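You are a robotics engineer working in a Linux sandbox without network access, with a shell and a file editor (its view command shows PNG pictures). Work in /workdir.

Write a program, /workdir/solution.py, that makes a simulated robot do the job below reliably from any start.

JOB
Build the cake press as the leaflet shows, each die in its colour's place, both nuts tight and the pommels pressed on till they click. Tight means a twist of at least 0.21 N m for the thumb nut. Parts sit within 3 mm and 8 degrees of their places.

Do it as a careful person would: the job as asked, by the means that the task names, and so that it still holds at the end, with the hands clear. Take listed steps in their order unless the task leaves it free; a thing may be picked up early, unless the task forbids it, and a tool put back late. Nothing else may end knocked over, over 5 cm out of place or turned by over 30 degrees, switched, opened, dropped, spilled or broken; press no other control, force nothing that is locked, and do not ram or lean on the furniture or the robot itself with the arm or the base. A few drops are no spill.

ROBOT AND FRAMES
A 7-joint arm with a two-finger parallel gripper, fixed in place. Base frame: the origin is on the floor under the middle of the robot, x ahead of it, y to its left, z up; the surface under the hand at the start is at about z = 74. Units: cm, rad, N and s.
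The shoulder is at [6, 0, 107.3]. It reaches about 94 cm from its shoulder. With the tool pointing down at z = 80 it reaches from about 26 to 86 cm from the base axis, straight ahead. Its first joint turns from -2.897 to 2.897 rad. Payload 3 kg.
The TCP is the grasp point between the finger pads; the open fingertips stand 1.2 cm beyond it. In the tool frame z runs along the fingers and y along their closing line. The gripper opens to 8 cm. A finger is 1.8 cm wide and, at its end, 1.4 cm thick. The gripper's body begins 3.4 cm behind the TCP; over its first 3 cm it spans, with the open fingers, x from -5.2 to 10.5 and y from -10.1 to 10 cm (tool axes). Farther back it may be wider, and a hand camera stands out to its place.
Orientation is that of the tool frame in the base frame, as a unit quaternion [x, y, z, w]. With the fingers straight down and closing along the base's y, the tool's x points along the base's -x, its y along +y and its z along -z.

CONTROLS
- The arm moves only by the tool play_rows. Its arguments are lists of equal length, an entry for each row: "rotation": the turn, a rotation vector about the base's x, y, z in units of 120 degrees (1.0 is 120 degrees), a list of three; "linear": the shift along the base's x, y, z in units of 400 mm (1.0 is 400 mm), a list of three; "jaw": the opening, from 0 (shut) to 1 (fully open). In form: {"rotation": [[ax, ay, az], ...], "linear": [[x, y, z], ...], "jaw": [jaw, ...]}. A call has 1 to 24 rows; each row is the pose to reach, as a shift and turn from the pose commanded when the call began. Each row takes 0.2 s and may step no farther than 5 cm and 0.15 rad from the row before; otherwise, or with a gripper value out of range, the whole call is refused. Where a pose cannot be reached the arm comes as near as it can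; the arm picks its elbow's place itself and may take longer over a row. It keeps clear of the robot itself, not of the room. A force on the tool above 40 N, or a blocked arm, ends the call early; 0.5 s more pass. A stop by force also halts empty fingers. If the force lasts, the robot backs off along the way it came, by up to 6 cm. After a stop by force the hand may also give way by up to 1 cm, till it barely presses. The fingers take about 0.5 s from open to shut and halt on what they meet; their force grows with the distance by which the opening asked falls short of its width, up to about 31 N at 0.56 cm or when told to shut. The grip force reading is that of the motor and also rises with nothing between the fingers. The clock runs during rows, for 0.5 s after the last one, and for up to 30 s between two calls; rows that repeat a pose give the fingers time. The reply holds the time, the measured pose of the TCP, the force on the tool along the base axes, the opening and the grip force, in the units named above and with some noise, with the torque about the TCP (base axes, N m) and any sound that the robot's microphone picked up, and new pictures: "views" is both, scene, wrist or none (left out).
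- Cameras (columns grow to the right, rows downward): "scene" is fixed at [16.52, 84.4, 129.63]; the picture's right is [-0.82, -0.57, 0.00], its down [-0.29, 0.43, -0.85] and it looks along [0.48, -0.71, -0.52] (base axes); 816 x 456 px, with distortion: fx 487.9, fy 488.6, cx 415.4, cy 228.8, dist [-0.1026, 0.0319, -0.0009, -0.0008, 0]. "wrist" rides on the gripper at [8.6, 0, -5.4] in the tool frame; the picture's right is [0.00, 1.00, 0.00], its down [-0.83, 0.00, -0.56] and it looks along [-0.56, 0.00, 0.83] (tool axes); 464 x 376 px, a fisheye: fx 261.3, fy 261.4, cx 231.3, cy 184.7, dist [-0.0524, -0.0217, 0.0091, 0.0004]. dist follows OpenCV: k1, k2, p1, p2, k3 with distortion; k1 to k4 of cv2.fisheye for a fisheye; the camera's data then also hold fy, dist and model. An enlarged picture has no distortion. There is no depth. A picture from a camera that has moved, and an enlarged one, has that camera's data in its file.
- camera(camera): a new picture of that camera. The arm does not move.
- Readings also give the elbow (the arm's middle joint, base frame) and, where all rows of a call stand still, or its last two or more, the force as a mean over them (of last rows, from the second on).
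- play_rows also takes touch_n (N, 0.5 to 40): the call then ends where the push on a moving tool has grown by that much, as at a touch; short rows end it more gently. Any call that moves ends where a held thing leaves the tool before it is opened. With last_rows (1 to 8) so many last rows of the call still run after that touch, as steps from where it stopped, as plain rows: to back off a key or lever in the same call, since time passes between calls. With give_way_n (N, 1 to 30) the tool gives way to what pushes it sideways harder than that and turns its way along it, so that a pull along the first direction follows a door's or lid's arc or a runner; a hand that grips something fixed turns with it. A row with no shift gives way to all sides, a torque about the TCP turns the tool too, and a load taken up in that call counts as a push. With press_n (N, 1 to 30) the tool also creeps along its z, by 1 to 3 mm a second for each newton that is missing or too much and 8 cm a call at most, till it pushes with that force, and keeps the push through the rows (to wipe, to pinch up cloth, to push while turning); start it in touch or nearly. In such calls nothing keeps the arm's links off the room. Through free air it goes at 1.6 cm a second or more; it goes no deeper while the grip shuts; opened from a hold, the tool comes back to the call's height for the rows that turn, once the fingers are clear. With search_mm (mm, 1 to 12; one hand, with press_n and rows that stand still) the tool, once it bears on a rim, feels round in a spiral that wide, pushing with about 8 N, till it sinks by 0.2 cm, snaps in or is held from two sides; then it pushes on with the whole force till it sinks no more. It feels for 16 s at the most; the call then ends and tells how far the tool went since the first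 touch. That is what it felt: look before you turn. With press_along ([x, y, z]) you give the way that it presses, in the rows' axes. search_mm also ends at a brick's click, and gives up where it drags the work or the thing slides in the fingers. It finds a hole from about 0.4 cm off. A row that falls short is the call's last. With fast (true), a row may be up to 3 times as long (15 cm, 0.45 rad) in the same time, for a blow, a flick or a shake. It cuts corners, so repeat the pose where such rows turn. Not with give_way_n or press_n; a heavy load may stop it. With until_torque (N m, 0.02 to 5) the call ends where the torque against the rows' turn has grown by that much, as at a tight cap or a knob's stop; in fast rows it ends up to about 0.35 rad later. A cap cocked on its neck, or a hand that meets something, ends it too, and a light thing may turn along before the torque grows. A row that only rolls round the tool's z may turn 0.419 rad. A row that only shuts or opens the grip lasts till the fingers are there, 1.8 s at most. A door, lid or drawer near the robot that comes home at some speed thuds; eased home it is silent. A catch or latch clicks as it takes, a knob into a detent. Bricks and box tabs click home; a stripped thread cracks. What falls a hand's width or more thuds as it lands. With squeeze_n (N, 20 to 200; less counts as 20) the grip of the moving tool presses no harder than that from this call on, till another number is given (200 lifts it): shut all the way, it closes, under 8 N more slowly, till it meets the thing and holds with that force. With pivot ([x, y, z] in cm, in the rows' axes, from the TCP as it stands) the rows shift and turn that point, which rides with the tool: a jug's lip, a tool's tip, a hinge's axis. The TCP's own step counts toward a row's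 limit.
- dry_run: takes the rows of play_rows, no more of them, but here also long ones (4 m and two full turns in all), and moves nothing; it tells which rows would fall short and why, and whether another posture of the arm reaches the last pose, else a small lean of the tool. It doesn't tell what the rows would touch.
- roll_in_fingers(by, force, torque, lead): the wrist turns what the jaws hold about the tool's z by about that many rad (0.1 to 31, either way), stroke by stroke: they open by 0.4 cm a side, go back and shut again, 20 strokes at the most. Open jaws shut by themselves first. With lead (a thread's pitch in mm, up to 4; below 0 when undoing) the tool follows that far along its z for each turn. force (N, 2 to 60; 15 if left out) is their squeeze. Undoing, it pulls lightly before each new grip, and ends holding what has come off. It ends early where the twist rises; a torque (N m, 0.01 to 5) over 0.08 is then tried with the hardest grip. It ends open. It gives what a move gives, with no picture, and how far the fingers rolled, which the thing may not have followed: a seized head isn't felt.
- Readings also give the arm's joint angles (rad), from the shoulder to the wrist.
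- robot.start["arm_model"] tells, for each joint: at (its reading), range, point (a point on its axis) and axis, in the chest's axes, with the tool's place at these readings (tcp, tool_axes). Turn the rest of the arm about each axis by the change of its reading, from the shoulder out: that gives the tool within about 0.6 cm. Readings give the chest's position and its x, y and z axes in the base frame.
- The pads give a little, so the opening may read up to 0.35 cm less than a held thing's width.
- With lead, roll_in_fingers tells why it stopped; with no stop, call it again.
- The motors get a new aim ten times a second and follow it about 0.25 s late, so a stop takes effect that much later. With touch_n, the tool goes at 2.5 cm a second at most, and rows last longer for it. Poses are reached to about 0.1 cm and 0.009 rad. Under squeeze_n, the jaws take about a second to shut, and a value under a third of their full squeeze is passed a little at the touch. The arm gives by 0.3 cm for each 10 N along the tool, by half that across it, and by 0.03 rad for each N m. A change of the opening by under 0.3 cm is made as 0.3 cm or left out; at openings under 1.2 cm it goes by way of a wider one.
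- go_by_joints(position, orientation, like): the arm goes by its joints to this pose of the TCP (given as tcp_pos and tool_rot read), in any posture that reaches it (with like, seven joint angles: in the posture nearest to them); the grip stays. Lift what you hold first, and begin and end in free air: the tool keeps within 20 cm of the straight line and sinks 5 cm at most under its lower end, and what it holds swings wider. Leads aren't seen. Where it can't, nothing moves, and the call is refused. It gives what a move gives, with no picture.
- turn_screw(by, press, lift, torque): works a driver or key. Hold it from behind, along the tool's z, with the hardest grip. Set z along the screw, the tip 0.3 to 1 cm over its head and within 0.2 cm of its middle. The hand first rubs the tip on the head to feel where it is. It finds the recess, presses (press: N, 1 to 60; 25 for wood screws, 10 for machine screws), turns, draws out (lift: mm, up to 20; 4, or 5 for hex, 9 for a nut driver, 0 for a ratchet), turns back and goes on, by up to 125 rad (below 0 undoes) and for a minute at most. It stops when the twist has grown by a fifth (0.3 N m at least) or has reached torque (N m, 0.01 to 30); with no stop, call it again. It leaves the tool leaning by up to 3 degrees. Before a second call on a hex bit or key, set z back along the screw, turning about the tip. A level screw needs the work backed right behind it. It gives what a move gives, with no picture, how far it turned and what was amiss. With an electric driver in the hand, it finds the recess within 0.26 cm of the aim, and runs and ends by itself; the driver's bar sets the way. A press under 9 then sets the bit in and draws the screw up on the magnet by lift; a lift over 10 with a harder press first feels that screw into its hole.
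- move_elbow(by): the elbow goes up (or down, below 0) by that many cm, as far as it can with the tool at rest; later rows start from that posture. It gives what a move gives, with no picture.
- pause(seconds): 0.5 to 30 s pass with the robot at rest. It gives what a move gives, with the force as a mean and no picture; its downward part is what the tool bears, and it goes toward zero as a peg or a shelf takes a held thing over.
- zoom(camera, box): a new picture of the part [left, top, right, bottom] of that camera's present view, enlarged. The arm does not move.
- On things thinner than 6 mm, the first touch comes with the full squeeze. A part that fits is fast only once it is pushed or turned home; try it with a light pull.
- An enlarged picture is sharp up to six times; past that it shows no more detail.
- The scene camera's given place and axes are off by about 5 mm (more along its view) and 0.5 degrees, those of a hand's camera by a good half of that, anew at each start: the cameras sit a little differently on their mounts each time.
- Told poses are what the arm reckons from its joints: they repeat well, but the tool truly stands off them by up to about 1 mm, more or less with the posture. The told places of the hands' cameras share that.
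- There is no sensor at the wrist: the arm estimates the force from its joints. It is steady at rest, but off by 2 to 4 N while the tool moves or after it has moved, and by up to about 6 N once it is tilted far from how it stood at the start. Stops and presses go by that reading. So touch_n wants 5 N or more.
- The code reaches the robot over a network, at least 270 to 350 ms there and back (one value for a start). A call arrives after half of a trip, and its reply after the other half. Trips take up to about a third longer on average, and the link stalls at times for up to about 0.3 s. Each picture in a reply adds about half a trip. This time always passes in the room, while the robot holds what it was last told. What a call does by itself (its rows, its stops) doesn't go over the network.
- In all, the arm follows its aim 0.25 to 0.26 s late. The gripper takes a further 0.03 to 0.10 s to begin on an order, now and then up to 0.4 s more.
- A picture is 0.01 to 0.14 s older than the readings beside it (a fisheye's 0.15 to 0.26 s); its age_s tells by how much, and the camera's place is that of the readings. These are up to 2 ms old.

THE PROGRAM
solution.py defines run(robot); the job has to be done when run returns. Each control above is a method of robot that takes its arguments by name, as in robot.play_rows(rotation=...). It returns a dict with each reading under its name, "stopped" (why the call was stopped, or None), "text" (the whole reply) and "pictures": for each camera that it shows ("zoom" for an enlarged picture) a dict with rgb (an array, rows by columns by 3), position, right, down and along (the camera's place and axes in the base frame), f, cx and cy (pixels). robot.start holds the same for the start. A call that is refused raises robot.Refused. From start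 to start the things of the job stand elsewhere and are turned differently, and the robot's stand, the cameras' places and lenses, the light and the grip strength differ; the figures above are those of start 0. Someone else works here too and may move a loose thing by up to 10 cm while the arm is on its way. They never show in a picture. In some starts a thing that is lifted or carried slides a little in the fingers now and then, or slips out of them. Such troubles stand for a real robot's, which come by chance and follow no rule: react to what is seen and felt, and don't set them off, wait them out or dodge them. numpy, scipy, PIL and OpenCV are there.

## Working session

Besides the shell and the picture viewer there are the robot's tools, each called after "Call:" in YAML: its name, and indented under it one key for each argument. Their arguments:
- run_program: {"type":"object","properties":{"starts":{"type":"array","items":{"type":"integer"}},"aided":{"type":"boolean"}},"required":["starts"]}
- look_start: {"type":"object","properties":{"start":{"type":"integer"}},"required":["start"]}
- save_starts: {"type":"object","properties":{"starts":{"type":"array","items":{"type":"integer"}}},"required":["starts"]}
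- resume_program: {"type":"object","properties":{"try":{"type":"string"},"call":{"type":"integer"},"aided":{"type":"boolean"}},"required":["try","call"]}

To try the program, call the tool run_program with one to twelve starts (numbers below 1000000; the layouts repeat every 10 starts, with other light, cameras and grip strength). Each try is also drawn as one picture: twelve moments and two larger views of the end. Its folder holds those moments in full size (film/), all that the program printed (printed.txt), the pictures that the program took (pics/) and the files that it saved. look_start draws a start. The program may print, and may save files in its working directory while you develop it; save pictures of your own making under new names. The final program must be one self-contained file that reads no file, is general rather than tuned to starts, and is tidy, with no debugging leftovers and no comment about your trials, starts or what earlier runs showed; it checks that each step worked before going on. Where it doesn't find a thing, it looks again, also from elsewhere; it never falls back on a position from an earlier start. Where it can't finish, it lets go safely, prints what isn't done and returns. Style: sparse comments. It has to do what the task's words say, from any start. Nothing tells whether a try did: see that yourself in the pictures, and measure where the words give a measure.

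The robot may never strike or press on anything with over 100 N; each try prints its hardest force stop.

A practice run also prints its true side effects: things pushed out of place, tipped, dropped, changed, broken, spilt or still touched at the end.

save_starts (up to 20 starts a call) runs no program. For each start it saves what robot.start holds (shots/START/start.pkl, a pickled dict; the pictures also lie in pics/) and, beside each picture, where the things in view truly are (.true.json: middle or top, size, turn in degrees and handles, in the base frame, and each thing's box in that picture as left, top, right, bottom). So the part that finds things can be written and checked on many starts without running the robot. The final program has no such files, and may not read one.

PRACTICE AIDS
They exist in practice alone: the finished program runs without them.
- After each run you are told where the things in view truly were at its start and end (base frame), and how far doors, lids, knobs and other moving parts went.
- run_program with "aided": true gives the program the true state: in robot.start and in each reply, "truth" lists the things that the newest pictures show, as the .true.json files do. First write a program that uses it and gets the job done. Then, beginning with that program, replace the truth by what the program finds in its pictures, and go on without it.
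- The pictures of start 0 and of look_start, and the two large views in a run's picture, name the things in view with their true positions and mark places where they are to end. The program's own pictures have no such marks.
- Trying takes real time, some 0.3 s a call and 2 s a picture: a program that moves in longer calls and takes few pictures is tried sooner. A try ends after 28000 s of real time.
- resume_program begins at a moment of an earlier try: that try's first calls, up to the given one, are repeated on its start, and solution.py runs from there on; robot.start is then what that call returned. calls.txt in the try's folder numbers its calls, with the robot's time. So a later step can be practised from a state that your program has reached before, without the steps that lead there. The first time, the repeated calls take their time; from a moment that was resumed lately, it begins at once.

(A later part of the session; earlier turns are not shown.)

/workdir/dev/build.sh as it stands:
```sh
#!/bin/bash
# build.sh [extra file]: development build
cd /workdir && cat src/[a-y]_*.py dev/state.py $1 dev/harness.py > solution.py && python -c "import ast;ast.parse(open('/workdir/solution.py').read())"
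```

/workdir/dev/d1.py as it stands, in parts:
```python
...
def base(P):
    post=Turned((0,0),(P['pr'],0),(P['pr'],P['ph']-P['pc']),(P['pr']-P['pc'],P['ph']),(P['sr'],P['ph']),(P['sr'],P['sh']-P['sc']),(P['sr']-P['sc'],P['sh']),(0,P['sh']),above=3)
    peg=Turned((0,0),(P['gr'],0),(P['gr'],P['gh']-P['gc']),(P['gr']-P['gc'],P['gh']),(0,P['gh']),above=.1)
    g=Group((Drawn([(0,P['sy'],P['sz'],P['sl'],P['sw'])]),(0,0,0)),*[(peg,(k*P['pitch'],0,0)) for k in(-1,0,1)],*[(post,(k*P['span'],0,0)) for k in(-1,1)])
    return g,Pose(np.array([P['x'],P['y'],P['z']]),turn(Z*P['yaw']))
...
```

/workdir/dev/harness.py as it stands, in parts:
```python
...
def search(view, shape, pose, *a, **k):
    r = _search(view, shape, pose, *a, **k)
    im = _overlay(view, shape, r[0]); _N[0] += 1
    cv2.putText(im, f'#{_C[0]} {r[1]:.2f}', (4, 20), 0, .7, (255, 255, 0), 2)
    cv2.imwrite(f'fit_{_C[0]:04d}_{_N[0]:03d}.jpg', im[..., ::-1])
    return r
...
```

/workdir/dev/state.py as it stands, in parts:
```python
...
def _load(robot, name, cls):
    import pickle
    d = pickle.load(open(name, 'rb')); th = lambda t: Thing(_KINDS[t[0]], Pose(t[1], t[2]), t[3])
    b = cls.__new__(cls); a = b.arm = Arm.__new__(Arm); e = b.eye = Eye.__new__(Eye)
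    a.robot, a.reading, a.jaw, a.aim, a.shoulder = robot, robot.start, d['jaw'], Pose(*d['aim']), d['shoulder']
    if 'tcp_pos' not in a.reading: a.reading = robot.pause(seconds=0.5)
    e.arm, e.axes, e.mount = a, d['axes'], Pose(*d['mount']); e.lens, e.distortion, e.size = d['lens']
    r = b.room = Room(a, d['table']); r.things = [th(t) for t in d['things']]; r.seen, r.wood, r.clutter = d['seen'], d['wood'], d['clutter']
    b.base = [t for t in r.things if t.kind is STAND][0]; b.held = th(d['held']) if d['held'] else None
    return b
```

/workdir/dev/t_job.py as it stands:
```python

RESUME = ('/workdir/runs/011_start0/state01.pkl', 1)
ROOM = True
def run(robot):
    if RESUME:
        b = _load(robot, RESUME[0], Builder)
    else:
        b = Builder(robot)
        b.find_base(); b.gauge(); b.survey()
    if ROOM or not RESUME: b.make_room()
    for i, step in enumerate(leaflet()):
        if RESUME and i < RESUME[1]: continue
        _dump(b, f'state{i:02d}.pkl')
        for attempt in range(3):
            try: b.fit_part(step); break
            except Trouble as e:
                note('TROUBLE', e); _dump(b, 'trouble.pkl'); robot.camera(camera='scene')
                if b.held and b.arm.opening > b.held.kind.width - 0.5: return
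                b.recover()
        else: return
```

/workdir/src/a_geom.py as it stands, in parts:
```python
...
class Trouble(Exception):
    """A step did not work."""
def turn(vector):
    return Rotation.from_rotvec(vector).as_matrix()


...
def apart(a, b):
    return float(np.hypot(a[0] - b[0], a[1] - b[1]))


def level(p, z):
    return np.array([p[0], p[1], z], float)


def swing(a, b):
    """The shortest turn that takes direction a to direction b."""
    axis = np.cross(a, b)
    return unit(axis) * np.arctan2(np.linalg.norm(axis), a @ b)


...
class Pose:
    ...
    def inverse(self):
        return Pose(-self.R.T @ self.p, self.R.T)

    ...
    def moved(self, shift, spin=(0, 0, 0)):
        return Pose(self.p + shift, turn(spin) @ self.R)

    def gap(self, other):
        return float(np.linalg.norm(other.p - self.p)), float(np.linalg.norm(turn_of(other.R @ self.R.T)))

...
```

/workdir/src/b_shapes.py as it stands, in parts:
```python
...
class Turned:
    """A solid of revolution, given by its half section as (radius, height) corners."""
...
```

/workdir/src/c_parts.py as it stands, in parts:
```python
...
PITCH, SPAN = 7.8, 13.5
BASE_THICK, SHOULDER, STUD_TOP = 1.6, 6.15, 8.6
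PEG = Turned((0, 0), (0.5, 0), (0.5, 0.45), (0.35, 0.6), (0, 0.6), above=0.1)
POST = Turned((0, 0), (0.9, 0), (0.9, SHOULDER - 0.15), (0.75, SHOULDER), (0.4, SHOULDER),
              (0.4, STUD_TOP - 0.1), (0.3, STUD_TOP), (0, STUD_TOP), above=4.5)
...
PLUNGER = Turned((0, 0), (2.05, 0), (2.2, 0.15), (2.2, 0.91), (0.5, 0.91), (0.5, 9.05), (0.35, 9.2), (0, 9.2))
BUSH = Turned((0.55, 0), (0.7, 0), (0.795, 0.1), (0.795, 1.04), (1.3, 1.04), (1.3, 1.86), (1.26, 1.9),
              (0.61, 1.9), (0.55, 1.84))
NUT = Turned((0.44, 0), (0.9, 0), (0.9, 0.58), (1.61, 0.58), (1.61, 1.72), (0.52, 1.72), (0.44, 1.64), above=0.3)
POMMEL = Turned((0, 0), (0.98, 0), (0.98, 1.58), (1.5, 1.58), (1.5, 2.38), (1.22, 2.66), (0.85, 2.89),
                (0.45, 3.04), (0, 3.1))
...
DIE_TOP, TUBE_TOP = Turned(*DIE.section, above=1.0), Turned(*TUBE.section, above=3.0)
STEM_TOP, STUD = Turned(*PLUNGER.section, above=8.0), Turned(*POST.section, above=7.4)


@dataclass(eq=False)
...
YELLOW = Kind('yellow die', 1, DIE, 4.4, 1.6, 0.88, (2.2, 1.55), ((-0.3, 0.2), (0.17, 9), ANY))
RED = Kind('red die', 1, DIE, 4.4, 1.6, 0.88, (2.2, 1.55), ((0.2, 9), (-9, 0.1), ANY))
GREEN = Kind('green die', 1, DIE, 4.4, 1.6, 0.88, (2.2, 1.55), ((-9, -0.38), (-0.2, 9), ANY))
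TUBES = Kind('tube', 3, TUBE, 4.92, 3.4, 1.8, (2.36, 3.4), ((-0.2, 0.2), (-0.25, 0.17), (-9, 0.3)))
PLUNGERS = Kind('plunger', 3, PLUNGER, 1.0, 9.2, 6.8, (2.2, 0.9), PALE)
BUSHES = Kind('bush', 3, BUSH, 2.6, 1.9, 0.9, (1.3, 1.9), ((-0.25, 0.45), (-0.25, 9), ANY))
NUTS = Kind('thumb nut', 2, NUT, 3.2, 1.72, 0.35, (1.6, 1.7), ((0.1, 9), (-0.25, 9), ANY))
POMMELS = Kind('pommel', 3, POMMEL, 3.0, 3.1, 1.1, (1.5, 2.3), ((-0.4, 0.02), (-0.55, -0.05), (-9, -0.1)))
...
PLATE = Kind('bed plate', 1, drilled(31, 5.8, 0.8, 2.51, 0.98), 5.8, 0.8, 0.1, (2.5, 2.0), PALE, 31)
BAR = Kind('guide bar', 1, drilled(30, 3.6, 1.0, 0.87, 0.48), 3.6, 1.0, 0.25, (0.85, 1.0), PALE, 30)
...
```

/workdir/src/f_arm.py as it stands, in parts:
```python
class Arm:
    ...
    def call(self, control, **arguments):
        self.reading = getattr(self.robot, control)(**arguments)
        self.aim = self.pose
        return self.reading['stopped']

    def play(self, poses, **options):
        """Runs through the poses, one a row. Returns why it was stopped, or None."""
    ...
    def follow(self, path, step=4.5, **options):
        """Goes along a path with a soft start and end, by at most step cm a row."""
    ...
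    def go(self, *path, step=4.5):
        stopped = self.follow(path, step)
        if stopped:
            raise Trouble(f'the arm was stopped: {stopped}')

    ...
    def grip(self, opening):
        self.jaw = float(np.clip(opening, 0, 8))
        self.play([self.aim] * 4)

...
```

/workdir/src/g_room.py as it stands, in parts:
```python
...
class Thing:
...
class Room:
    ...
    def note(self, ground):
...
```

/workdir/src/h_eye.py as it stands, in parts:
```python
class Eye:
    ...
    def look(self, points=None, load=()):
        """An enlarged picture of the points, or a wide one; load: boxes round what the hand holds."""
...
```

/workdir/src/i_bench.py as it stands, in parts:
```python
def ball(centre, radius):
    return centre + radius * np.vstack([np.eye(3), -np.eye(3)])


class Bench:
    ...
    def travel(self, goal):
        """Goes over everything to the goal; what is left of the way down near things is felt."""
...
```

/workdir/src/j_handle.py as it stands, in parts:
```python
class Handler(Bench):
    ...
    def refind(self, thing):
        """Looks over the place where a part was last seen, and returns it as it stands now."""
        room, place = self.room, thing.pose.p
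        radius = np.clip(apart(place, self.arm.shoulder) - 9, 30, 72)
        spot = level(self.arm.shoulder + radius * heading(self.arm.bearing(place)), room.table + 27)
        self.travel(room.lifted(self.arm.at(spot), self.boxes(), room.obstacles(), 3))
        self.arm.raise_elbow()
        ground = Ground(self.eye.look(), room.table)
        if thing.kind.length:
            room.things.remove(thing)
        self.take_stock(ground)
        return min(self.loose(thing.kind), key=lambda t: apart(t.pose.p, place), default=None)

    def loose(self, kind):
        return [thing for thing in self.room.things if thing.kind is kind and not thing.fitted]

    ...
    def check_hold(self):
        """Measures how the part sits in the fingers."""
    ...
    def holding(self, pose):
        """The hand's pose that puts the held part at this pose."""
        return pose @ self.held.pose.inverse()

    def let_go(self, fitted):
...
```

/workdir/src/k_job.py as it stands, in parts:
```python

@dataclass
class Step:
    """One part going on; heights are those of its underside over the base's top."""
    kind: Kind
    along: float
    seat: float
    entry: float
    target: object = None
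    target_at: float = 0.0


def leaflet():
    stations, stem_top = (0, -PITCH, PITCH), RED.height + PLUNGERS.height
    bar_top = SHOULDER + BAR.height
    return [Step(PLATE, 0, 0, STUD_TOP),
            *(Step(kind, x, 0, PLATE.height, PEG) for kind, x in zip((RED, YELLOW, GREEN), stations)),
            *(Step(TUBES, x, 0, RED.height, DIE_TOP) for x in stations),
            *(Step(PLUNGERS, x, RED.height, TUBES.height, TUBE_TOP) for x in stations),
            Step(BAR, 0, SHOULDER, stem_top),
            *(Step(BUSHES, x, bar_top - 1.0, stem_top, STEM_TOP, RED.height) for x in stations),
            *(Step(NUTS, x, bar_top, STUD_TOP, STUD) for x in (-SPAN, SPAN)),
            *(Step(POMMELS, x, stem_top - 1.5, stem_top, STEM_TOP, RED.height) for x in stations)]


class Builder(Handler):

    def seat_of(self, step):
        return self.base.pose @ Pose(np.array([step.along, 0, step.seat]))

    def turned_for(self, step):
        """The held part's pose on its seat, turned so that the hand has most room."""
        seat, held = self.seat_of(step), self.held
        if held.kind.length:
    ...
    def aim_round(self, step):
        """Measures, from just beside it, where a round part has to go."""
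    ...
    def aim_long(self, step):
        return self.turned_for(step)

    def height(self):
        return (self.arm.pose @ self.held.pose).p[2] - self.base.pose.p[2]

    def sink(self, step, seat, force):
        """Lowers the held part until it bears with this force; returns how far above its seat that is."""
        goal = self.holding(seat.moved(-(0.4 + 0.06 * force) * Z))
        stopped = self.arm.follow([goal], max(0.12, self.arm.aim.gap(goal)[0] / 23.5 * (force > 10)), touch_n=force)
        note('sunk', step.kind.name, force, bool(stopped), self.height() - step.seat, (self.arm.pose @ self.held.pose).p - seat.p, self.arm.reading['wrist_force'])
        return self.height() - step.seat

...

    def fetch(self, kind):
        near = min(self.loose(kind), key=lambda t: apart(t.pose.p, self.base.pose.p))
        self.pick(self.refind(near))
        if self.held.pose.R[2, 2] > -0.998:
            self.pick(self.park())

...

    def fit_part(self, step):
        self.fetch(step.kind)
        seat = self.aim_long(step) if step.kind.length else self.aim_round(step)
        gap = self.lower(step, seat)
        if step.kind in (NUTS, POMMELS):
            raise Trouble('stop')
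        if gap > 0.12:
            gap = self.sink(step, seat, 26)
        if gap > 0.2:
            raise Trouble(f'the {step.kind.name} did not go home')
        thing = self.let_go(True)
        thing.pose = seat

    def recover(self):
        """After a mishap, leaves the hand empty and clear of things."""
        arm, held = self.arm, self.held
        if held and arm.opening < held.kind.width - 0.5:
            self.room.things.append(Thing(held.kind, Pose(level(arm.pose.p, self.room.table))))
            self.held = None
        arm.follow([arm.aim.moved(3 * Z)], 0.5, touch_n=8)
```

```bash
cd /workdir && python - <<'E'
s=open('src/c_parts.py').read()
s=s.replace('''STEM_TOP, STUD = Turned(*PLUNGER.section, above=8.0), Turned(*POST.section, above=7.4)
''','''STEM_TOP, STUD = Turned(*PLUNGER.section, above=8.0), Turned(*POST.section, above=7.4)
FLANGE = Turned(*BUSH.section, above=1.1)
''')
open('src/c_parts.py','w').write(s)

s=open('src/k_job.py').read()
old=s[s.index("@dataclass\nclass Step"):s.index("class Builder")]
new='''@dataclass
class Step:
    """One part going on; heights are those of its underside over the base's top."""
    kind: Kind
    along: float
    seat: float
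    rims: tuple             # heights at which it has to enter something, the first one first
    top: object             # what shows of it when it sits
    target: object = None   # what shows of its seat
    target_at: float = 0.0
    tap: float = 0.0        # the opening at which the fingertips can press on it

    @property
    def entry(self):
        return self.rims[0]


def leaflet():
    stations, stem_top = (0, -PITCH, PITCH), RED.height + PLUNGERS.height
    bar_top = SHOULDER + BAR.height
    return [Step(PLATE, 0, 0, (STUD_TOP, SHOULDER), PLATE.shape),
            *(Step(kind, x, 0, (PLATE.height, PEG.height), DIE_TOP, PEG)
              for kind, x in zip((RED, YELLOW, GREEN), stations)),
            *(Step(TUBES, x, 0, (RED.height, PLATE.height), TUBE_TOP, DIE_TOP, tap=3.4) for x in stations),
            *(Step(PLUNGERS, x, RED.height, (TUBES.height,), STEM_TOP, TUBE_TOP) for x in stations),
            Step(BAR, 0, SHOULDER, (stem_top, STUD_TOP), BAR.shape),
            *(Step(BUSHES, x, SHOULDER, (stem_top, bar_top), FLANGE, STEM_TOP, RED.height, 1.4) for x in stations),
            *(Step(NUTS, x, bar_top, (STUD_TOP,), NUT, STUD) for x in (-SPAN, SPAN)),
            *(Step(POMMELS, x, stem_top - 1.5, (stem_top,), POMMEL, STEM_TOP, RED.height) for x in stations)]


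'''
s=s.replace(old,new)
old=s[s.index("    def sink(self"):s.index("    def fetch(self")]
new='''    def at_height(self, pose, height):
        """The hand's pose that holds the part straight over this pose, at a height above the base."""
        return self.holding(Pose(level(pose.p, self.base.pose.p[2] + height), pose.R))

    def bear_down(self, goal, force):
        """Goes down to the goal and on, until the hand pushes with this force."""
        arm = self.arm
        goal = goal.moved(-(0.4 + 0.06 * force) * Z)
        return arm.follow([goal], max(0.12, arm.aim.gap(goal)[0] / 23.5), touch_n=force)

    def lower(self, step, seat):
        """Threads the held part onto its seat, and pushes it home where the fit is snug."""
        arm = self.arm
        self.travel(self.at_height(seat, step.entry + 1.0))
        self.check_hold()
        arm.go(self.at_height(seat, step.entry + 0.35), step=0.4)
        centre = Pose(self.seat_of(step).p, seat.R)
        path = [self.at_height(seat, step.entry - 0.3)]
        if step.kind is BUSHES:
            # The stem has some play: the bush draws it into the middle of the bar's hole.
            seat = centre
            path += [self.at_height(seat, step.rims[1] + 0.6)]
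        if step.entry - step.seat > 3:
            path += [self.at_height(seat, max(step.seat + 1, step.rims[1] + 0.4))]
        if not arm.follow(path, 0.14, touch_n=6):
            self.bear_down(self.holding(seat), 6)
        note('lowered', step.kind.name, self.height() - step.seat, (arm.pose @ self.held.pose).p - seat.p, arm.reading['wrist_force'])
        if step.kind in (NUTS, POMMELS):
            raise Trouble('stop')
        if self.height() > step.seat + 0.12 and any(abs(self.height() - rim) < 0.15 for rim in step.rims):
            arm.play([arm.aim] * 3, press_n=12, search_mm=2.5)
            note('searched', self.height() - step.seat, arm.reading['stopped'])
        if self.height() > step.seat + 0.12:
            self.bear_down(self.at_height(arm.pose @ self.held.pose, step.seat), 24)
            note('pushed', self.height() - step.seat, (arm.pose @ self.held.pose).p - seat.p)
            arm.go(arm.aim.moved(level(self.holding(centre).p - arm.aim.p, 0.05)), step=0.1)

    def seen_on_seat(self, step, thing):
        """Looks at a part that was put on; returns by how much it stands proud, or None if it is not there."""
        seat = Pose(self.seat_of(step).p, thing.pose.R)
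        rise = min(step.entry - step.seat, 2.0)
        points = Thing(step.kind, seat).points()
        points = points[points[:, 2] > seat.p[2] + step.kind.height - 2]
        view = self.eye.look(np.vstack([points + shift for shift in ball(rise / 2 * Z, 0.3 + rise / 2)]))
        pose, support = search(view, step.top, seat.moved((rise / 2 - 0.1) * Z), [0.1, 0.1, 0.3, 0, 0, 0.01],
                               [(X, 0.16), (Y, 0.16), (Z, rise / 2 + 0.2)], 0.08)
        note('seated', step.kind.name, support, self.base.pose.R.T @ (pose.p - seat.p))
        if support < 0.4 or apart(pose.p, seat.p) > 0.4:
            return None
        thing.pose = pose
        return pose.p[2] - seat.p[2]

    def tap(self, step, thing, force):
        """Presses on a part with the fingertips; returns by how much it then stands proud."""
        arm, top = self.arm, thing.pose.p + step.kind.height * Z
        hand = Pose(top + 1.2 * Z, turn(swing(arm.aim.R[:, 2], -Z)) @ arm.aim.R)
        arm.go(hand.moved(0.7 * Z), step=0.5)
        arm.grip(step.tap)
        self.bear_down(hand.moved((self.seat_of(step).p[2] - thing.pose.p[2]) * Z), force)
        thing.pose.p[2] = arm.pose.p[2] - 1.2 - step.kind.height
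        note('tapped', thing.pose.p - self.seat_of(step).p, arm.reading['text'][-300:])
        arm.go(hand.moved(0.8 * Z), step=0.5)
        return thing.pose.p[2] - self.seat_of(step).p[2]

'''
s=s.replace(old,new)
old=s[s.index("    def fit_part(self"):s.index("    def recover(self")]
new='''    def fit_part(self, step):
        self.fetch(step.kind)
        self.lower(step, self.aim_long(step) if step.kind.length else self.aim_round(step))
        thing = self.let_go(True)
        proud = self.seen_on_seat(step, thing)
        if proud is None:
            raise Trouble(f'the {step.kind.name} is not on its seat')
        if proud > 0.15 and self.tap(step, thing, 30) > 0.2:
            raise Trouble(f'the {step.kind.name} did not go home')

'''
s=s.replace(old,new)
open('src/k_job.py','w').write(s)
E
sed -i "s|^RESUME = .*|RESUME = ('/workdir/runs/019_start0/state11.pkl', 11)|; s|^ROOM = .*|ROOM = False|" dev/t_job.py; dev/build.sh dev/t_job.py; sed -n 339,344p runs/019_start0/calls.txt;  sed -n 249,252p runs/019_start0/raw.txt | cut -c1-100
```

```text
339 642.3 s play_rows
340 644.0 s play_rows
341 645.6 s play_rows
342 649.9 s play_rows
343 651.4 s move_elbow
344 651.7 s zoom
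#249 play_rows 4 {} 644 [59.34 6.68 83.23] [0.7 -0.9 1.8] 4.79 0.1 [0.723 0.452 -0.565 2.246 0.459 0
#250 play_rows 4 {'touch_n': 8} 645.6 [59.31 6.61 84.77] [0.2 0.9 0.2] 4.79 0.1 [0.74 0.414 -0.592 2
#251 play_rows 17 {} 649.9 [42.1 -12.91 100.95] [0.8 1.2 2.3] 4.79 0 [0.379 -0.557 -0.723 2.663 -0.4
#252 move_elbow 0 {'by': 25} 651.4 [42.11 -12.95 100.97] [-0.4 0.2 1.3] 4.79 0 [0.079 -0.464 -0.426 
```

Call:
resume_program:
  try: "019_start0"
  call: 341

```text
start 0: the program ran to its end; ended at 673 s after 14 calls; force stops 0; side effects: cp bush2 is still touched; picture: runs/020_start0/film.png
truly, at the start (base frame, cm): press base middle [59.4, 6.5, 79.1], turned -95.0 degrees; bed plate middle [73.3, 0.0, 75.6], turned -87.0 degrees; guide bar middle [48.0, 5.5, 74.5], turned 83.0 degrees; yellow pattern die middle [39.5, 42.6, 74.8], turned 155.0 degrees; forming tube middle [52.6, 36.4, 75.7], turned -101.0 degrees; plunger middle [65.3, -23.6, 78.6], turned 165.0 degrees; guide bush middle [55.3, -27.7, 74.9], turned -119.0 degrees; red pattern die middle [79.7, 43.9, 74.8], turned 19.0 degrees; forming tube middle [63.1, 30.4, 75.7], turned 12.0 degrees; plunger middle [59.8, -15.5, 78.6], turned 20.0 degrees; guide bush middle [80.3, -11.4, 74.9], turned -107.0 degrees; green pattern die middle [33.5, 16.7, 74.8], turned -57.0 degrees; forming tube middle [62.4, 39.7, 75.7], turned 26.0 degrees; plunger middle [48.2, -33.8, 78.6], turned 166.0 degrees; guide bush middle [50.7, -16.1, 74.9], turned -150.0 degrees; black pommel middle [76.6, -25.6, 75.4], turned -15.0 degrees
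truly, at the end (base frame, cm): press base middle [59.4, 6.5, 79.1], turned -95.0 degrees; bed plate middle [59.5, 6.4, 76.0], turned -95.0 degrees; guide bar middle [52.5, 8.4, 77.7], turned 19.0 degrees; forming tube middle [60.1, 14.3, 77.3], turned 149.0 degrees; plunger middle [60.1, 14.3, 81.9], turned -156.0 degrees; guide bush middle [55.3, -27.7, 74.9], turned -119.0 degrees; red pattern die middle [59.5, 6.4, 76.4], turned -4.0 degrees; forming tube middle [59.5, 6.3, 77.3], turned -4.0 degrees; plunger middle [73.1, -3.5, 75.8], turned -23.0 degrees; guide bush middle [80.3, -11.4, 74.9], turned -107.0 degrees; forming tube middle [58.8, -1.3, 77.3], turned 26.0 degrees; plunger middle [58.8, -1.3, 81.8], turned -152.0 degrees; guide bush middle [63.3, 8.9, 89.9], turned -114.0 degrees; black pommel middle [76.6, -25.6, 75.4], turned -15.0 degrees; black pommel middle [79.3, -33.8, 75.4], turned 112.0 degrees; black pommel middle [67.4, -39.9, 75.4], turned 117.0 degrees
```

```bash
cd /workdir && cat runs/020_start0/log.txt | cut -c1-200; cut -c1-220 runs/020_start0/raw.txt; cat runs/020_start0/printed.txt | tail
```

```text
#0 checkpoint state11.pkl
#6 sight bush 0.929 [0.059 -0.095 -0.04] 0 [15 0 -0]
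#9 grip 2.5 31
#11 hold bush 0.973 [0.011 -0.004 2.045] [0.009 -0.004 -0.001] [-0.031 0.215 -0] 2.5
#13 target bush 0.209 [0.344 0.001 0] 21.701
#13 TROUBLE the seat of the bush is not as expected
#13 checkpoint trouble.pkl
#14 end 787.783 1.561
#1 play_rows 17 {} 651.4 [55.09 -10.47 107.87] [0.1 0.5 1.3] 4.8 0.2 [0.899 -0.3 -1.04 2.211 -0.297 1.094 0.307] None
#2 move_elbow 0 {'by': 25} 652.8 [55.09 -10.48 107.81] [0 -0.3 1] 4.8 0.2 [0.766 -0.244 -0.925 2.213 -0.227 1.08 0.253] None
#3 zoom 0 {'camera': 'wrist'} None
#4 play_rows 8 {} 656.2 [50.63 -16.02 86.5] [0 1 1.5] 4.09 0 [0.656 0.293 -0.948 2.468 0.463 0.55 -0.59] None
#5 play_rows 17 {'touch_n': 8} 660.5 [50.63 -15.88 78.27] [0.1 0.1 1.9] 4.09 0.1 [0.4 0.51 -0.628 2.407 0.77 0.424 -0.808] None
#6 zoom 0 {'camera': 'wrist'} None
#7 play_rows 1 {} 662.1 [50.65 -16.07 78.28] [0.4 0.4 1.7] 4.09 0.2 [0.396 0.511 -0.628 2.405 0.768 0.426 -0.81] None
#8 play_rows 5 {'touch_n': 8} 664 [50.67 -16.05 76.03] [2 0.2 1.7] 4.09 0.1 [0.337 0.567 -0.557 2.377 0.834 0.393 -0.859] None
#9 play_rows 4 {} 665.8 [50.65 -16.04 76.02] [1.9 0.1 1.7] 2.5 31 [0.339 0.567 -0.553 2.381 0.838 0.379 -0.86] None
#10 play_rows 4 {'touch_n': 8} 667.5 [50.69 -16.06 77.58] [-0.2 0.2 0.4] 2.5 30.8 [0.393 0.534 -0.614 2.398 0.806 0.408 -0.834] None
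#11 zoom 0 {'camera': 'wrist'} None
#12 play_rows 15 {} 672 [63.23 8.96 90.99] [0.3 -0.1 0.2] 2.5 30.8 [0.84 0.396 -0.7 2.101 0.365 0.756 -0.625] None
#13 zoom 0 {'camera': 'wrist'} None
#14 camera 0 {'camera': 'scene'} None
```

View /workdir/runs/020_start0/film.png

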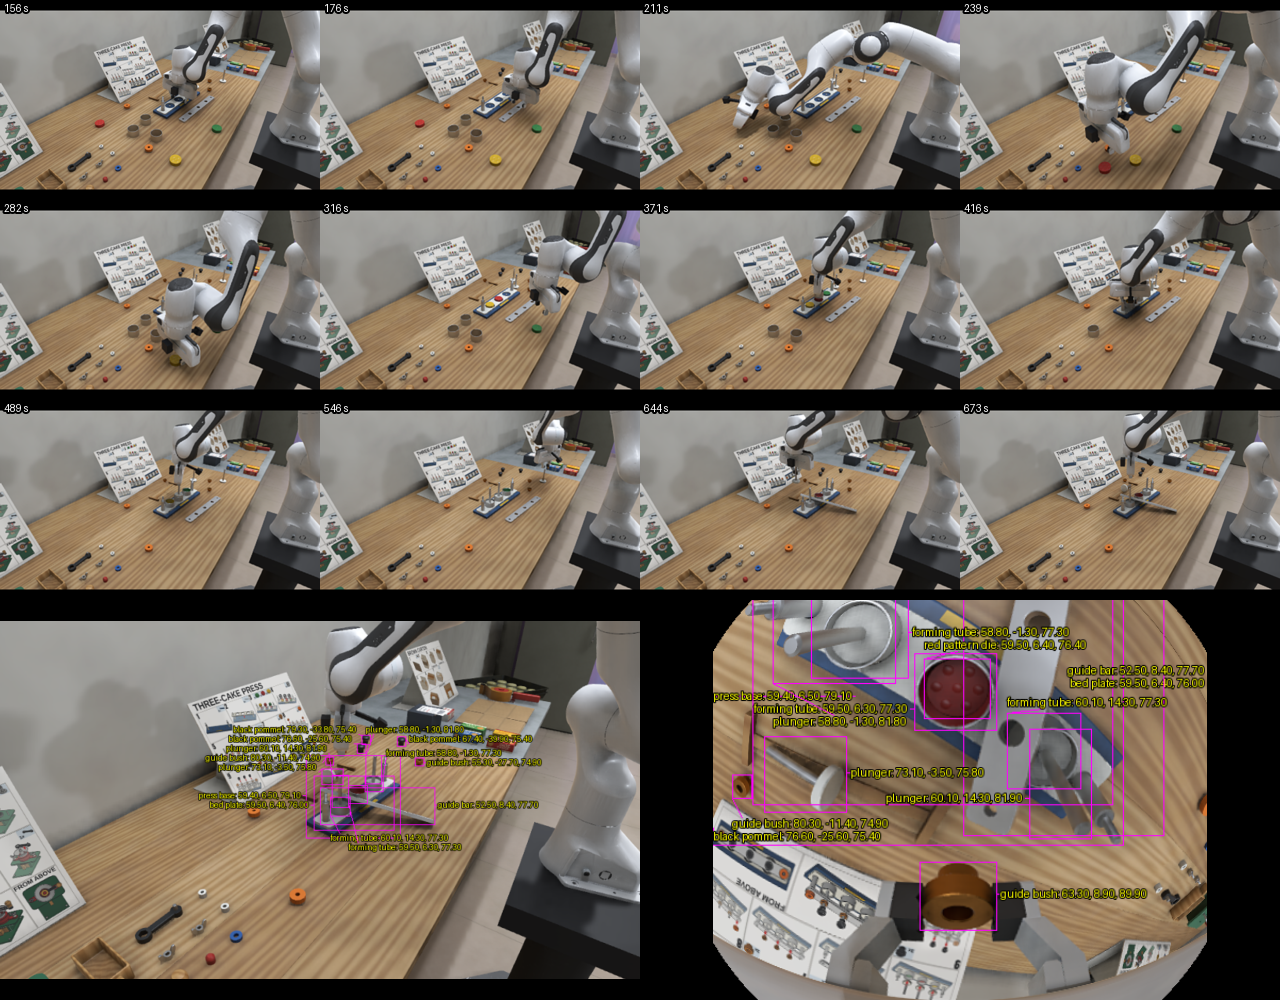

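```bash
cd /workdir && python - <<'E'
s=open('src/k_job.py').read()
s=s.replace('''        if step.kind in (NUTS, POMMELS):
            raise Trouble('stop')
''','''        if step.kind is NUTS:
            return
''')
s=s.replace('''            note('pushed', self.height() - step.seat, (arm.pose @ self.held.pose).p - seat.p)''','''            note('pushed', self.height() - step.seat, (arm.pose @ self.held.pose).p - seat.p, arm.reading.keys(), arm.reading['text'][-300:])''')
s=s.replace('''        thing = self.let_go(True)
        proud =''','''        if step.kind is NUTS:
            return self.screw(step)
        thing = self.let_go(True)
        proud =''')
s=s.replace('''        if proud > 0.15 and self.tap(step, thing, 30) > 0.2:
''','''        if step.kind is POMMELS:
            self.tap(step, thing, 30)
            self.seen_on_seat(step, thing)
        elif proud > 0.15 and self.tap(step, thing, 30) > 0.2:
''')
s=s.replace('''    def fetch(self, kind):''','''    def screw(self, step):
        arm = self.arm
        thing = Thing(NUTS, arm.pose @ self.held.pose, True)
        grasp = self.held.pose.inverse()
        self.room.things.append(thing)
        self.held = None
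        for by in (6.28, 12.56, 25, 25, 25):
            stopped = arm.call('roll_in_fingers', by=by, force=15, torque=0.3, lead=1.25)
            arm.jaw = arm.opening
            note('rolled', by, arm.reading.keys(), arm.reading['text'])
            arm.grip(4.4)
            self.seen_on_seat(step, thing)
            if stopped:
                break
            arm.go(Pose(level(arm.aim.p, (thing.pose @ grasp).p[2]), arm.aim.R), step=0.3)
        arm.go(arm.aim.moved(2.5 * Z), step=0.5)
        self.seen_on_seat(step, thing)

    def fetch(self, kind):''')
open('src/k_job.py','w').write(s)
E
sed -i "s|^RESUME = .*|RESUME = ('/workdir/runs/019_start0/state10.pkl', 10)|" dev/t_job.py; dev/build.sh dev/t_job.py; sed -n 303,306p runs/019_start0/calls.txt;  sed -n 212,215p runs/019_start0/raw.txt | cut -c1-100
```

```text
303 573.2 s play_rows
304 575.4 s play_rows
305 578.2 s play_rows
306 578.5 s zoom
#212 play_rows 4 {} 573.2 [58.67 -1.24 85.21] [0.2 0.2 1.6] 2.17 0 [0.386 0.335 -0.391 2.3 0.243 0.5
#213 play_rows 7 {'touch_n': 8} 575.4 [58.59 -1.2 88.47] [0 0.9 1.9] 2.17 0.1 [0.407 0.255 -0.421 2.
#214 play_rows 9 {} 578.2 [35.92 3.07 100.93] [0.7 1.5 0.8] 2.17 0 [0.365 -0.761 -0.278 2.896 -0.232
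#215 zoom 0 {'camera': 'wrist'} None
```

Call:
resume_program:
  try: "019_start0"
  call: 304

```text
start 0: the program crashed; ended at 581 s after 3 calls; force stops 0; side effects: none; picture: runs/021_start0/film.png
truly, at the start (base frame, cm): press base middle [59.4, 6.5, 79.1], turned -95.0 degrees; bed plate middle [73.3, 0.0, 75.6], turned -87.0 degrees; guide bar middle [48.0, 5.5, 74.5], turned 83.0 degrees; yellow pattern die middle [39.5, 42.6, 74.8], turned 155.0 degrees; forming tube middle [52.6, 36.4, 75.7], turned -101.0 degrees; plunger middle [65.3, -23.6, 78.6], turned 165.0 degrees; guide bush middle [55.3, -27.7, 74.9], turned -119.0 degrees; red pattern die middle [79.7, 43.9, 74.8], turned 19.0 degrees; forming tube middle [63.1, 30.4, 75.7], turned 12.0 degrees; plunger middle [59.8, -15.5, 78.6], turned 20.0 degrees; guide bush middle [80.3, -11.4, 74.9], turned -107.0 degrees; green pattern die middle [33.5, 16.7, 74.8], turned -57.0 degrees; forming tube middle [62.4, 39.7, 75.7], turned 26.0 degrees; plunger middle [48.2, -33.8, 78.6], turned 166.0 degrees; guide bush middle [50.7, -16.1, 74.9], turned -150.0 degrees; black pommel middle [76.6, -25.6, 75.4], turned -15.0 degrees
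truly, at the end (base frame, cm): press base middle [59.4, 6.5, 79.1], turned -95.0 degrees; bed plate middle [59.5, 6.5, 76.0], turned -95.0 degrees; guide bar middle [45.0, 4.0, 74.5], turned 82.0 degrees; forming tube middle [60.2, 14.2, 77.3], turned 149.0 degrees; plunger middle [60.2, 14.2, 81.9], turned -156.0 degrees; guide bush middle [55.3, -27.7, 74.9], turned -119.0 degrees; forming tube middle [59.5, 6.4, 77.3], turned -8.0 degrees; plunger middle [59.6, 6.5, 81.8], turned 65.0 degrees; guide bush middle [80.3, -11.4, 74.9], turned -107.0 degrees; forming tube middle [58.9, -1.3, 77.3], turned 21.0 degrees; plunger middle [51.9, -25.5, 75.4], turned 154.0 degrees; guide bush middle [50.7, -16.1, 74.9], turned -150.0 degrees; black pommel middle [76.6, -25.6, 75.4], turned -15.0 degrees; black pommel middle [79.3, -33.8, 75.4], turned 112.0 degrees; black pommel middle [67.4, -39.9, 75.4], turned 117.0 degrees; thumb nut middle [51.2, 43.4, 74.8], turned -63.0 degrees
Traceback (most recent call last):
  File "solution.py", line 1308, in run
    try: _run(_Spy(robot))
         ~~~~^^^^^^^^^^^^^
  File "solution.py", line 1261, in run
    try: b.fit_part(step); break
         ~~~~~~~~~~^^^^^^
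  File "solution.py", line 1208, in fit_part
    self.fetch(step.kind)
    ~~~~~~~~~~^^^^^^^^^^^
  File "solution.py", line 1155, in fetch
    self.pick(self.refind(near))
    ~~~~~~~~~^^^^^^^^^^^^^^^^^^^
  File "solution.py", line 938, in pick
    arm, kind = self.arm, thing.kind
                          ^^^^^^^^^^
AttributeError: 'NoneType' object has no attribute 'kind'
```

```bash
cd /workdir && python - <<'E'
s=open('src/j_handle.py').read()
s=s.replace('''        return min(self.loose(thing.kind), key=lambda t: apart(t.pose.p, place), default=None)
''','''        if not self.loose(thing.kind):
            raise Trouble(f'the {thing.kind.name} is no longer where it was seen')
        return min(self.loose(thing.kind), key=lambda t: apart(t.pose.p, place))
''')
open('src/j_handle.py','w').write(s)
s=open('src/k_job.py').read()
s=s.replace('''        near = min(self.loose(kind), key''','''        if not self.loose(kind):
            raise Trouble(f'no {kind.name} was found')
        near = min(self.loose(kind), key''')
open('src/k_job.py','w').write(s)
s=open('dev/state.py').read()
s=s.replace("    e.arm, e.axes","    if a.aim.gap(a.pose)[0] > 0.5: note('DIVERGED', a.aim.p, a.pose.p); a.aim = a.pose\n    e.arm, e.axes")
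open('dev/state.py','w').write(s)
E
sed -i "s|^RESUME = .*|RESUME = None|" dev/t_job.py; dev/build.sh dev/t_job.py
```

```text
(no output)
```

Call:
run_program:
  starts: [1,2,3,5]

```text
start 1: the program ran to its end; ended at 1350 s after 554 calls; force stops 0; side effects: none; picture: runs/022_start1/film.png
truly, at the start (base frame, cm): press base middle [63.5, -7.5, 79.1], turned -89.0 degrees; bed plate middle [74.5, -5.5, 75.6], turned -86.0 degrees; guide bar middle [46.9, -5.1, 74.5], turned 71.0 degrees; yellow pattern die middle [76.9, 34.3, 74.8], turned 44.0 degrees; forming tube middle [71.8, 20.6, 75.7], turned -16.0 degrees; plunger middle [53.0, -26.2, 78.6], turned 8.0 degrees; guide bush middle [40.2, -23.6, 74.9], turned 70.0 degrees; red pattern die middle [35.0, 8.6, 74.8], turned 151.0 degrees; forming tube middle [83.1, 24.2, 75.7], turned -32.0 degrees; plunger middle [64.8, -36.8, 78.6], turned -84.0 degrees; guide bush middle [59.3, -39.0, 74.9], turned 175.0 degrees; green pattern die middle [47.5, 29.3, 74.8], turned 143.0 degrees; forming tube middle [56.2, 17.4, 75.7], turned 160.0 degrees; plunger middle [73.5, -26.5, 78.6], turned -158.0 degrees; guide bush middle [54.2, -49.3, 74.9], turned -26.0 degrees; black pommel middle [67.1, -30.2, 75.4], turned -97.0 degrees
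truly, at the end (base frame, cm): press base middle [63.4, -7.5, 79.1], turned -89.0 degrees; bed plate middle [63.4, -7.5, 76.0], turned 91.0 degrees; guide bar middle [63.5, -7.5, 82.3], turned 92.0 degrees; forming tube middle [63.2, 0.2, 77.3], turned -99.0 degrees; plunger middle [63.5, -7.6, 81.8], turned 29.0 degrees; guide bush middle [63.5, -7.6, 82.7], turned 129.0 degrees; forming tube middle [63.6, -15.4, 77.3], turned -6.0 degrees; plunger middle [63.7, -15.4, 81.8], turned -63.0 degrees; guide bush middle [63.2, 0.2, 82.7], turned -122.0 degrees; forming tube middle [63.4, -7.6, 77.3], turned 136.0 degrees; plunger middle [63.2, 0.2, 81.8], turned -136.0 degrees; guide bush middle [63.7, -15.4, 82.7], turned -40.0 degrees; black pommel middle [63.5, -7.6, 86.6], turned -65.0 degrees; black pommel middle [63.3, 0.2, 86.7], turned 151.0 degrees; black pommel middle [63.7, -15.4, 86.6], turned 28.0 degrees; thumb nut middle [63.8, -21.0, 83.6], turned 54.0 degrees

start 2: the program ran to its end; ended at 1390 s after 571 calls; force stops 0; side effects: none; picture: runs/022_start2/film.png
truly, at the start (base frame, cm): press base middle [62.3, 9.5, 79.1], turned -93.0 degrees; bed plate middle [75.8, 6.9, 75.6], turned -94.0 degrees; guide bar middle [42.9, 2.5, 74.5], turned -138.0 degrees; yellow pattern die middle [56.1, 30.7, 74.8], turned -41.0 degrees; forming tube middle [54.2, 39.5, 75.7], turned -90.0 degrees; plunger middle [61.4, -34.0, 78.6], turned 150.0 degrees; guide bush middle [70.1, -37.0, 74.9], turned 102.0 degrees; red pattern die middle [76.1, 47.3, 74.8], turned 78.0 degrees; forming tube middle [68.0, 32.8, 75.7], turned 164.0 degrees; plunger middle [53.8, -19.2, 78.6], turned 85.0 degrees; guide bush middle [63.4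, -15.0, 74.9], turned -100.0 degrees; green pattern die middle [58.7, 49.5, 74.8], turned -158.0 degrees; forming tube middle [49.4, 22.9, 75.7], turned 179.0 degrees; plunger middle [77.0, -34.1, 78.6], turned 77.0 degrees; guide bush middle [42.0, -13.8, 74.9], turned 94.0 degrees; black pommel middle [38.1, -21.3, 75.4], turned -25.0 degrees
truly, at the end (base frame, cm): press base middle [62.3, 9.5, 79.1], turned -93.0 degrees; bed plate middle [62.2, 9.5, 76.0], turned -93.0 degrees; guide bar middle [62.3, 9.5, 82.3], turned -93.0 degrees; forming tube middle [61.9, 1.7, 77.3], turned -94.0 degrees; plunger middle [62.7, 17.2, 81.9], turned -157.0 degrees; guide bush middle [61.9, 1.7, 82.7], turned -156.0 degrees; forming tube middle [62.6, 17.2, 77.3], turned 175.0 degrees; plunger middle [62.3, 9.5, 81.8], turned 118.0 degrees; guide bush middle [62.3, 9.5, 82.7], turned -62.0 degrees; forming tube middle [62.3, 9.5, 77.3], turned 161.0 degrees; plunger middle [61.9, 1.7, 81.8], turned 108.0 degrees; guide bush middle [62.7, 17.2, 82.7], turned 138.0 degrees; black pommel middle [61.9, 1.7, 86.6], turned 16.0 degrees; black pommel middle [62.9, 17.3, 86.7], turned 92.0 degrees; black pommel middle [62.4, 9.4, 86.7], turned 149.0 degrees; thumb nut middle [61.6, -4.0, 83.6], turned 101.0 degrees

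start 3: the program ran to its end; ended at 1341 s after 583 calls; force stops 0; side effects: none; picture: runs/022_start3/film.png
truly, at the start (base frame, cm): press base middle [55.9, 7.7, 79.1], turned 13.0 degrees; bed plate middle [81.3, 5.5, 75.6], turned -96.0 degrees; guide bar middle [52.0, -21.5, 74.5], turned -174.0 degrees; yellow pattern die middle [62.8, 33.9, 74.8], turned -13.0 degrees; forming tube middle [62.6, 22.6, 75.7], turned 51.0 degrees; plunger middle [87.0, -16.9, 78.6], turned -44.0 degrees; guide bush middle [70.6, -5.4, 74.9], turned 130.0 degrees; red pattern die middle [77.7, 34.2, 74.8], turned 121.0 degrees; forming tube middle [51.1, 30.3, 75.7], turned -109.0 degrees; plunger middle [91.0, -25.9, 78.6], turned 8.0 degrees; guide bush middle [72.5, -24.5, 74.9], turned -38.0 degrees; green pattern die middle [70.7, 23.3, 74.8], turned 90.0 degrees; forming tube middle [70.8, 43.4, 75.7], turned -155.0 degrees; plunger middle [78.1, -17.5, 78.6], turned -109.0 degrees; guide bush middle [71.3, -40.9, 74.9], turned 127.0 degrees; black pommel middle [59.2, -11.3, 75.4], turned -13.0 degrees
truly, at the end (base frame, cm): press base middle [55.8, 7.7, 79.1], turned 13.0 degrees; bed plate middle [55.8, 7.7, 76.0], turned -167.0 degrees; guide bar middle [55.9, 7.7, 82.3], turned -167.0 degrees; forming tube middle [55.8, 7.7, 77.3], turned 40.0 degrees; plunger middle [48.2, 5.9, 81.8], turned -24.0 degrees; guide bush middle [55.9, 7.7, 82.7], turned 149.0 degrees; forming tube middle [48.2, 5.9, 77.3], turned 179.0 degrees; plunger middle [63.5, 9.5, 81.8], turned 37.0 degrees; guide bush middle [48.2, 5.9, 82.7], turned -1.0 degrees; forming tube middle [63.4, 9.5, 77.3], turned -151.0 degrees; plunger middle [55.8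, 7.7, 81.8], turned -84.0 degrees; guide bush middle [63.5, 9.5, 82.7], turned -148.0 degrees; black pommel middle [55.9, 7.8, 86.7], turned 11.0 degrees; black pommel middle [63.5, 9.5, 86.6], turned -10.0 degrees; black pommel middle [48.2, 5.9, 86.6], turned -133.0 degrees; thumb nut middle [69.0, 10.8, 83.6], turned 141.0 degrees

start 5: the program ran to its end; ended at 1374 s after 572 calls; force stops 0; side effects: none; picture: runs/022_start5/film.png
truly, at the start (base frame, cm): press base middle [63.3, 3.6, 79.1], turned -91.0 degrees; bed plate middle [73.9, 5.8, 75.6], turned -91.0 degrees; guide bar middle [52.8, 6.1, 74.5], turned -86.0 degrees; yellow pattern die middle [72.0, 34.9, 74.8], turned 21.0 degrees; forming tube middle [44.7, 46.3, 75.7], turned -168.0 degrees; plunger middle [47.2, -37.3, 78.6], turned 90.0 degrees; guide bush middle [55.0, -21.7, 74.9], turned -98.0 degrees; red pattern die middle [52.3, 37.0, 74.8], turned -11.0 degrees; forming tube middle [59.0, 27.0, 75.7], turned 84.0 degrees; plunger middle [52.9, -14.5, 78.6], turned -171.0 degrees; guide bush middle [62.3, -20.4, 74.9], turned -127.0 degrees; green pattern die middle [67.8, 44.2, 74.8], turned -127.0 degrees; forming tube middle [73.5, 26.1, 75.7], turned 7.0 degrees; plunger middle [68.6, -19.4, 78.6], turned 94.0 degrees; guide bush middle [64.9, -43.6, 74.9], turned -86.0 degrees; black pommel middle [48.5, -31.0, 75.4], turned 66.0 degrees
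truly, at the end (base frame, cm): press base middle [63.3, 3.6, 79.1], turned -92.0 degrees; bed plate middle [63.3, 3.6, 76.0], turned -92.0 degrees; guide bar middle [63.4, 3.6, 82.3], turned -92.0 degrees; forming tube middle [63.1, -4.2, 77.3], turned -180.0 degrees; plunger middle [63.2, -4.2, 81.8], turned 132.0 degrees; guide bush middle [63.6, 11.4, 82.7], turned -53.0 degrees; forming tube middle [63.2, 3.6, 77.3], turned 54.0 degrees; plunger middle [63.3, 3.6, 81.8], turned -147.0 degrees; guide bush middle [63.3, 3.6, 82.7], turned -131.0 degrees; forming tube middle [63.5, 11.4, 77.3], turned -70.0 degrees; plunger middle [63.5, 11.4, 81.8], turned 124.0 degrees; guide bush middle [63.2, -4.2, 82.7], turned 73.0 degrees; black pommel middle [63.2, -4.2, 86.6], turned 109.0 degrees; black pommel middle [63.5, 11.4, 86.6], turned -33.0 degrees; black pommel middle [63.4, 3.6, 86.7], turned -59.0 degrees; thumb nut middle [63.6, 17.1, 83.6], turned -82.0 degrees
```

```bash
cd /workdir; for d in runs/022_*; do echo "== $d"; grep -E "TROUBLE|make room|checkpoint state|end " $d/log.txt | awk '{printf "%s; ", $0}' | sed 's/checkpoint state//g; s/.pkl//g' | cut -c1-1200; echo; done
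```

```text
== runs/022_start1
#66 00; #89 01; #111 02; #132 03; #154 04; #176 05; #198 06; #234 07; #258 08; #282 09; #306 10; #328 11; #353 12; #375 13; #399 14; #434 15; #470 16; #498 17; #526 18; #554 end 3461.335 31.462; 

== runs/022_start2
#69 00; #91 01; #128 02; #149 03; #172 04; #193 05; #214 06; #235 07; #256 08; #279 09; #302 10; #324 11; #329 TROUBLE the bush is no longer where it was seen; #357 12; #381 13; #405 14; #453 15; #487 16; #515 17; #543 18; #571 end 3380.12 31.777; 

== runs/022_start3
#68 00; #90 01; #126 02; #148 03; #170 04; #192 05; #214 06; #236 07; #259 08; #296 09; #333 10; #356 11; #380 12; #404 13; #429 14; #463 15; #499 16; #527 17; #555 18; #583 end 3337.051 30.613; 

== runs/022_start5
#69 make room guide bar [52.801 6.074 74.05]; #88 00; #100 TROUBLE the hand met something on its way; #124 01; #146 02; #167 03; #188 04; #211 05; #232 06; #253 07; #276 08; #299 09; #322 10; #344 11; #369 12; #394 13; #419 14; #453 15; #488 16; #516 17; #544 18; #572 end 3553.088 33.321; 
```

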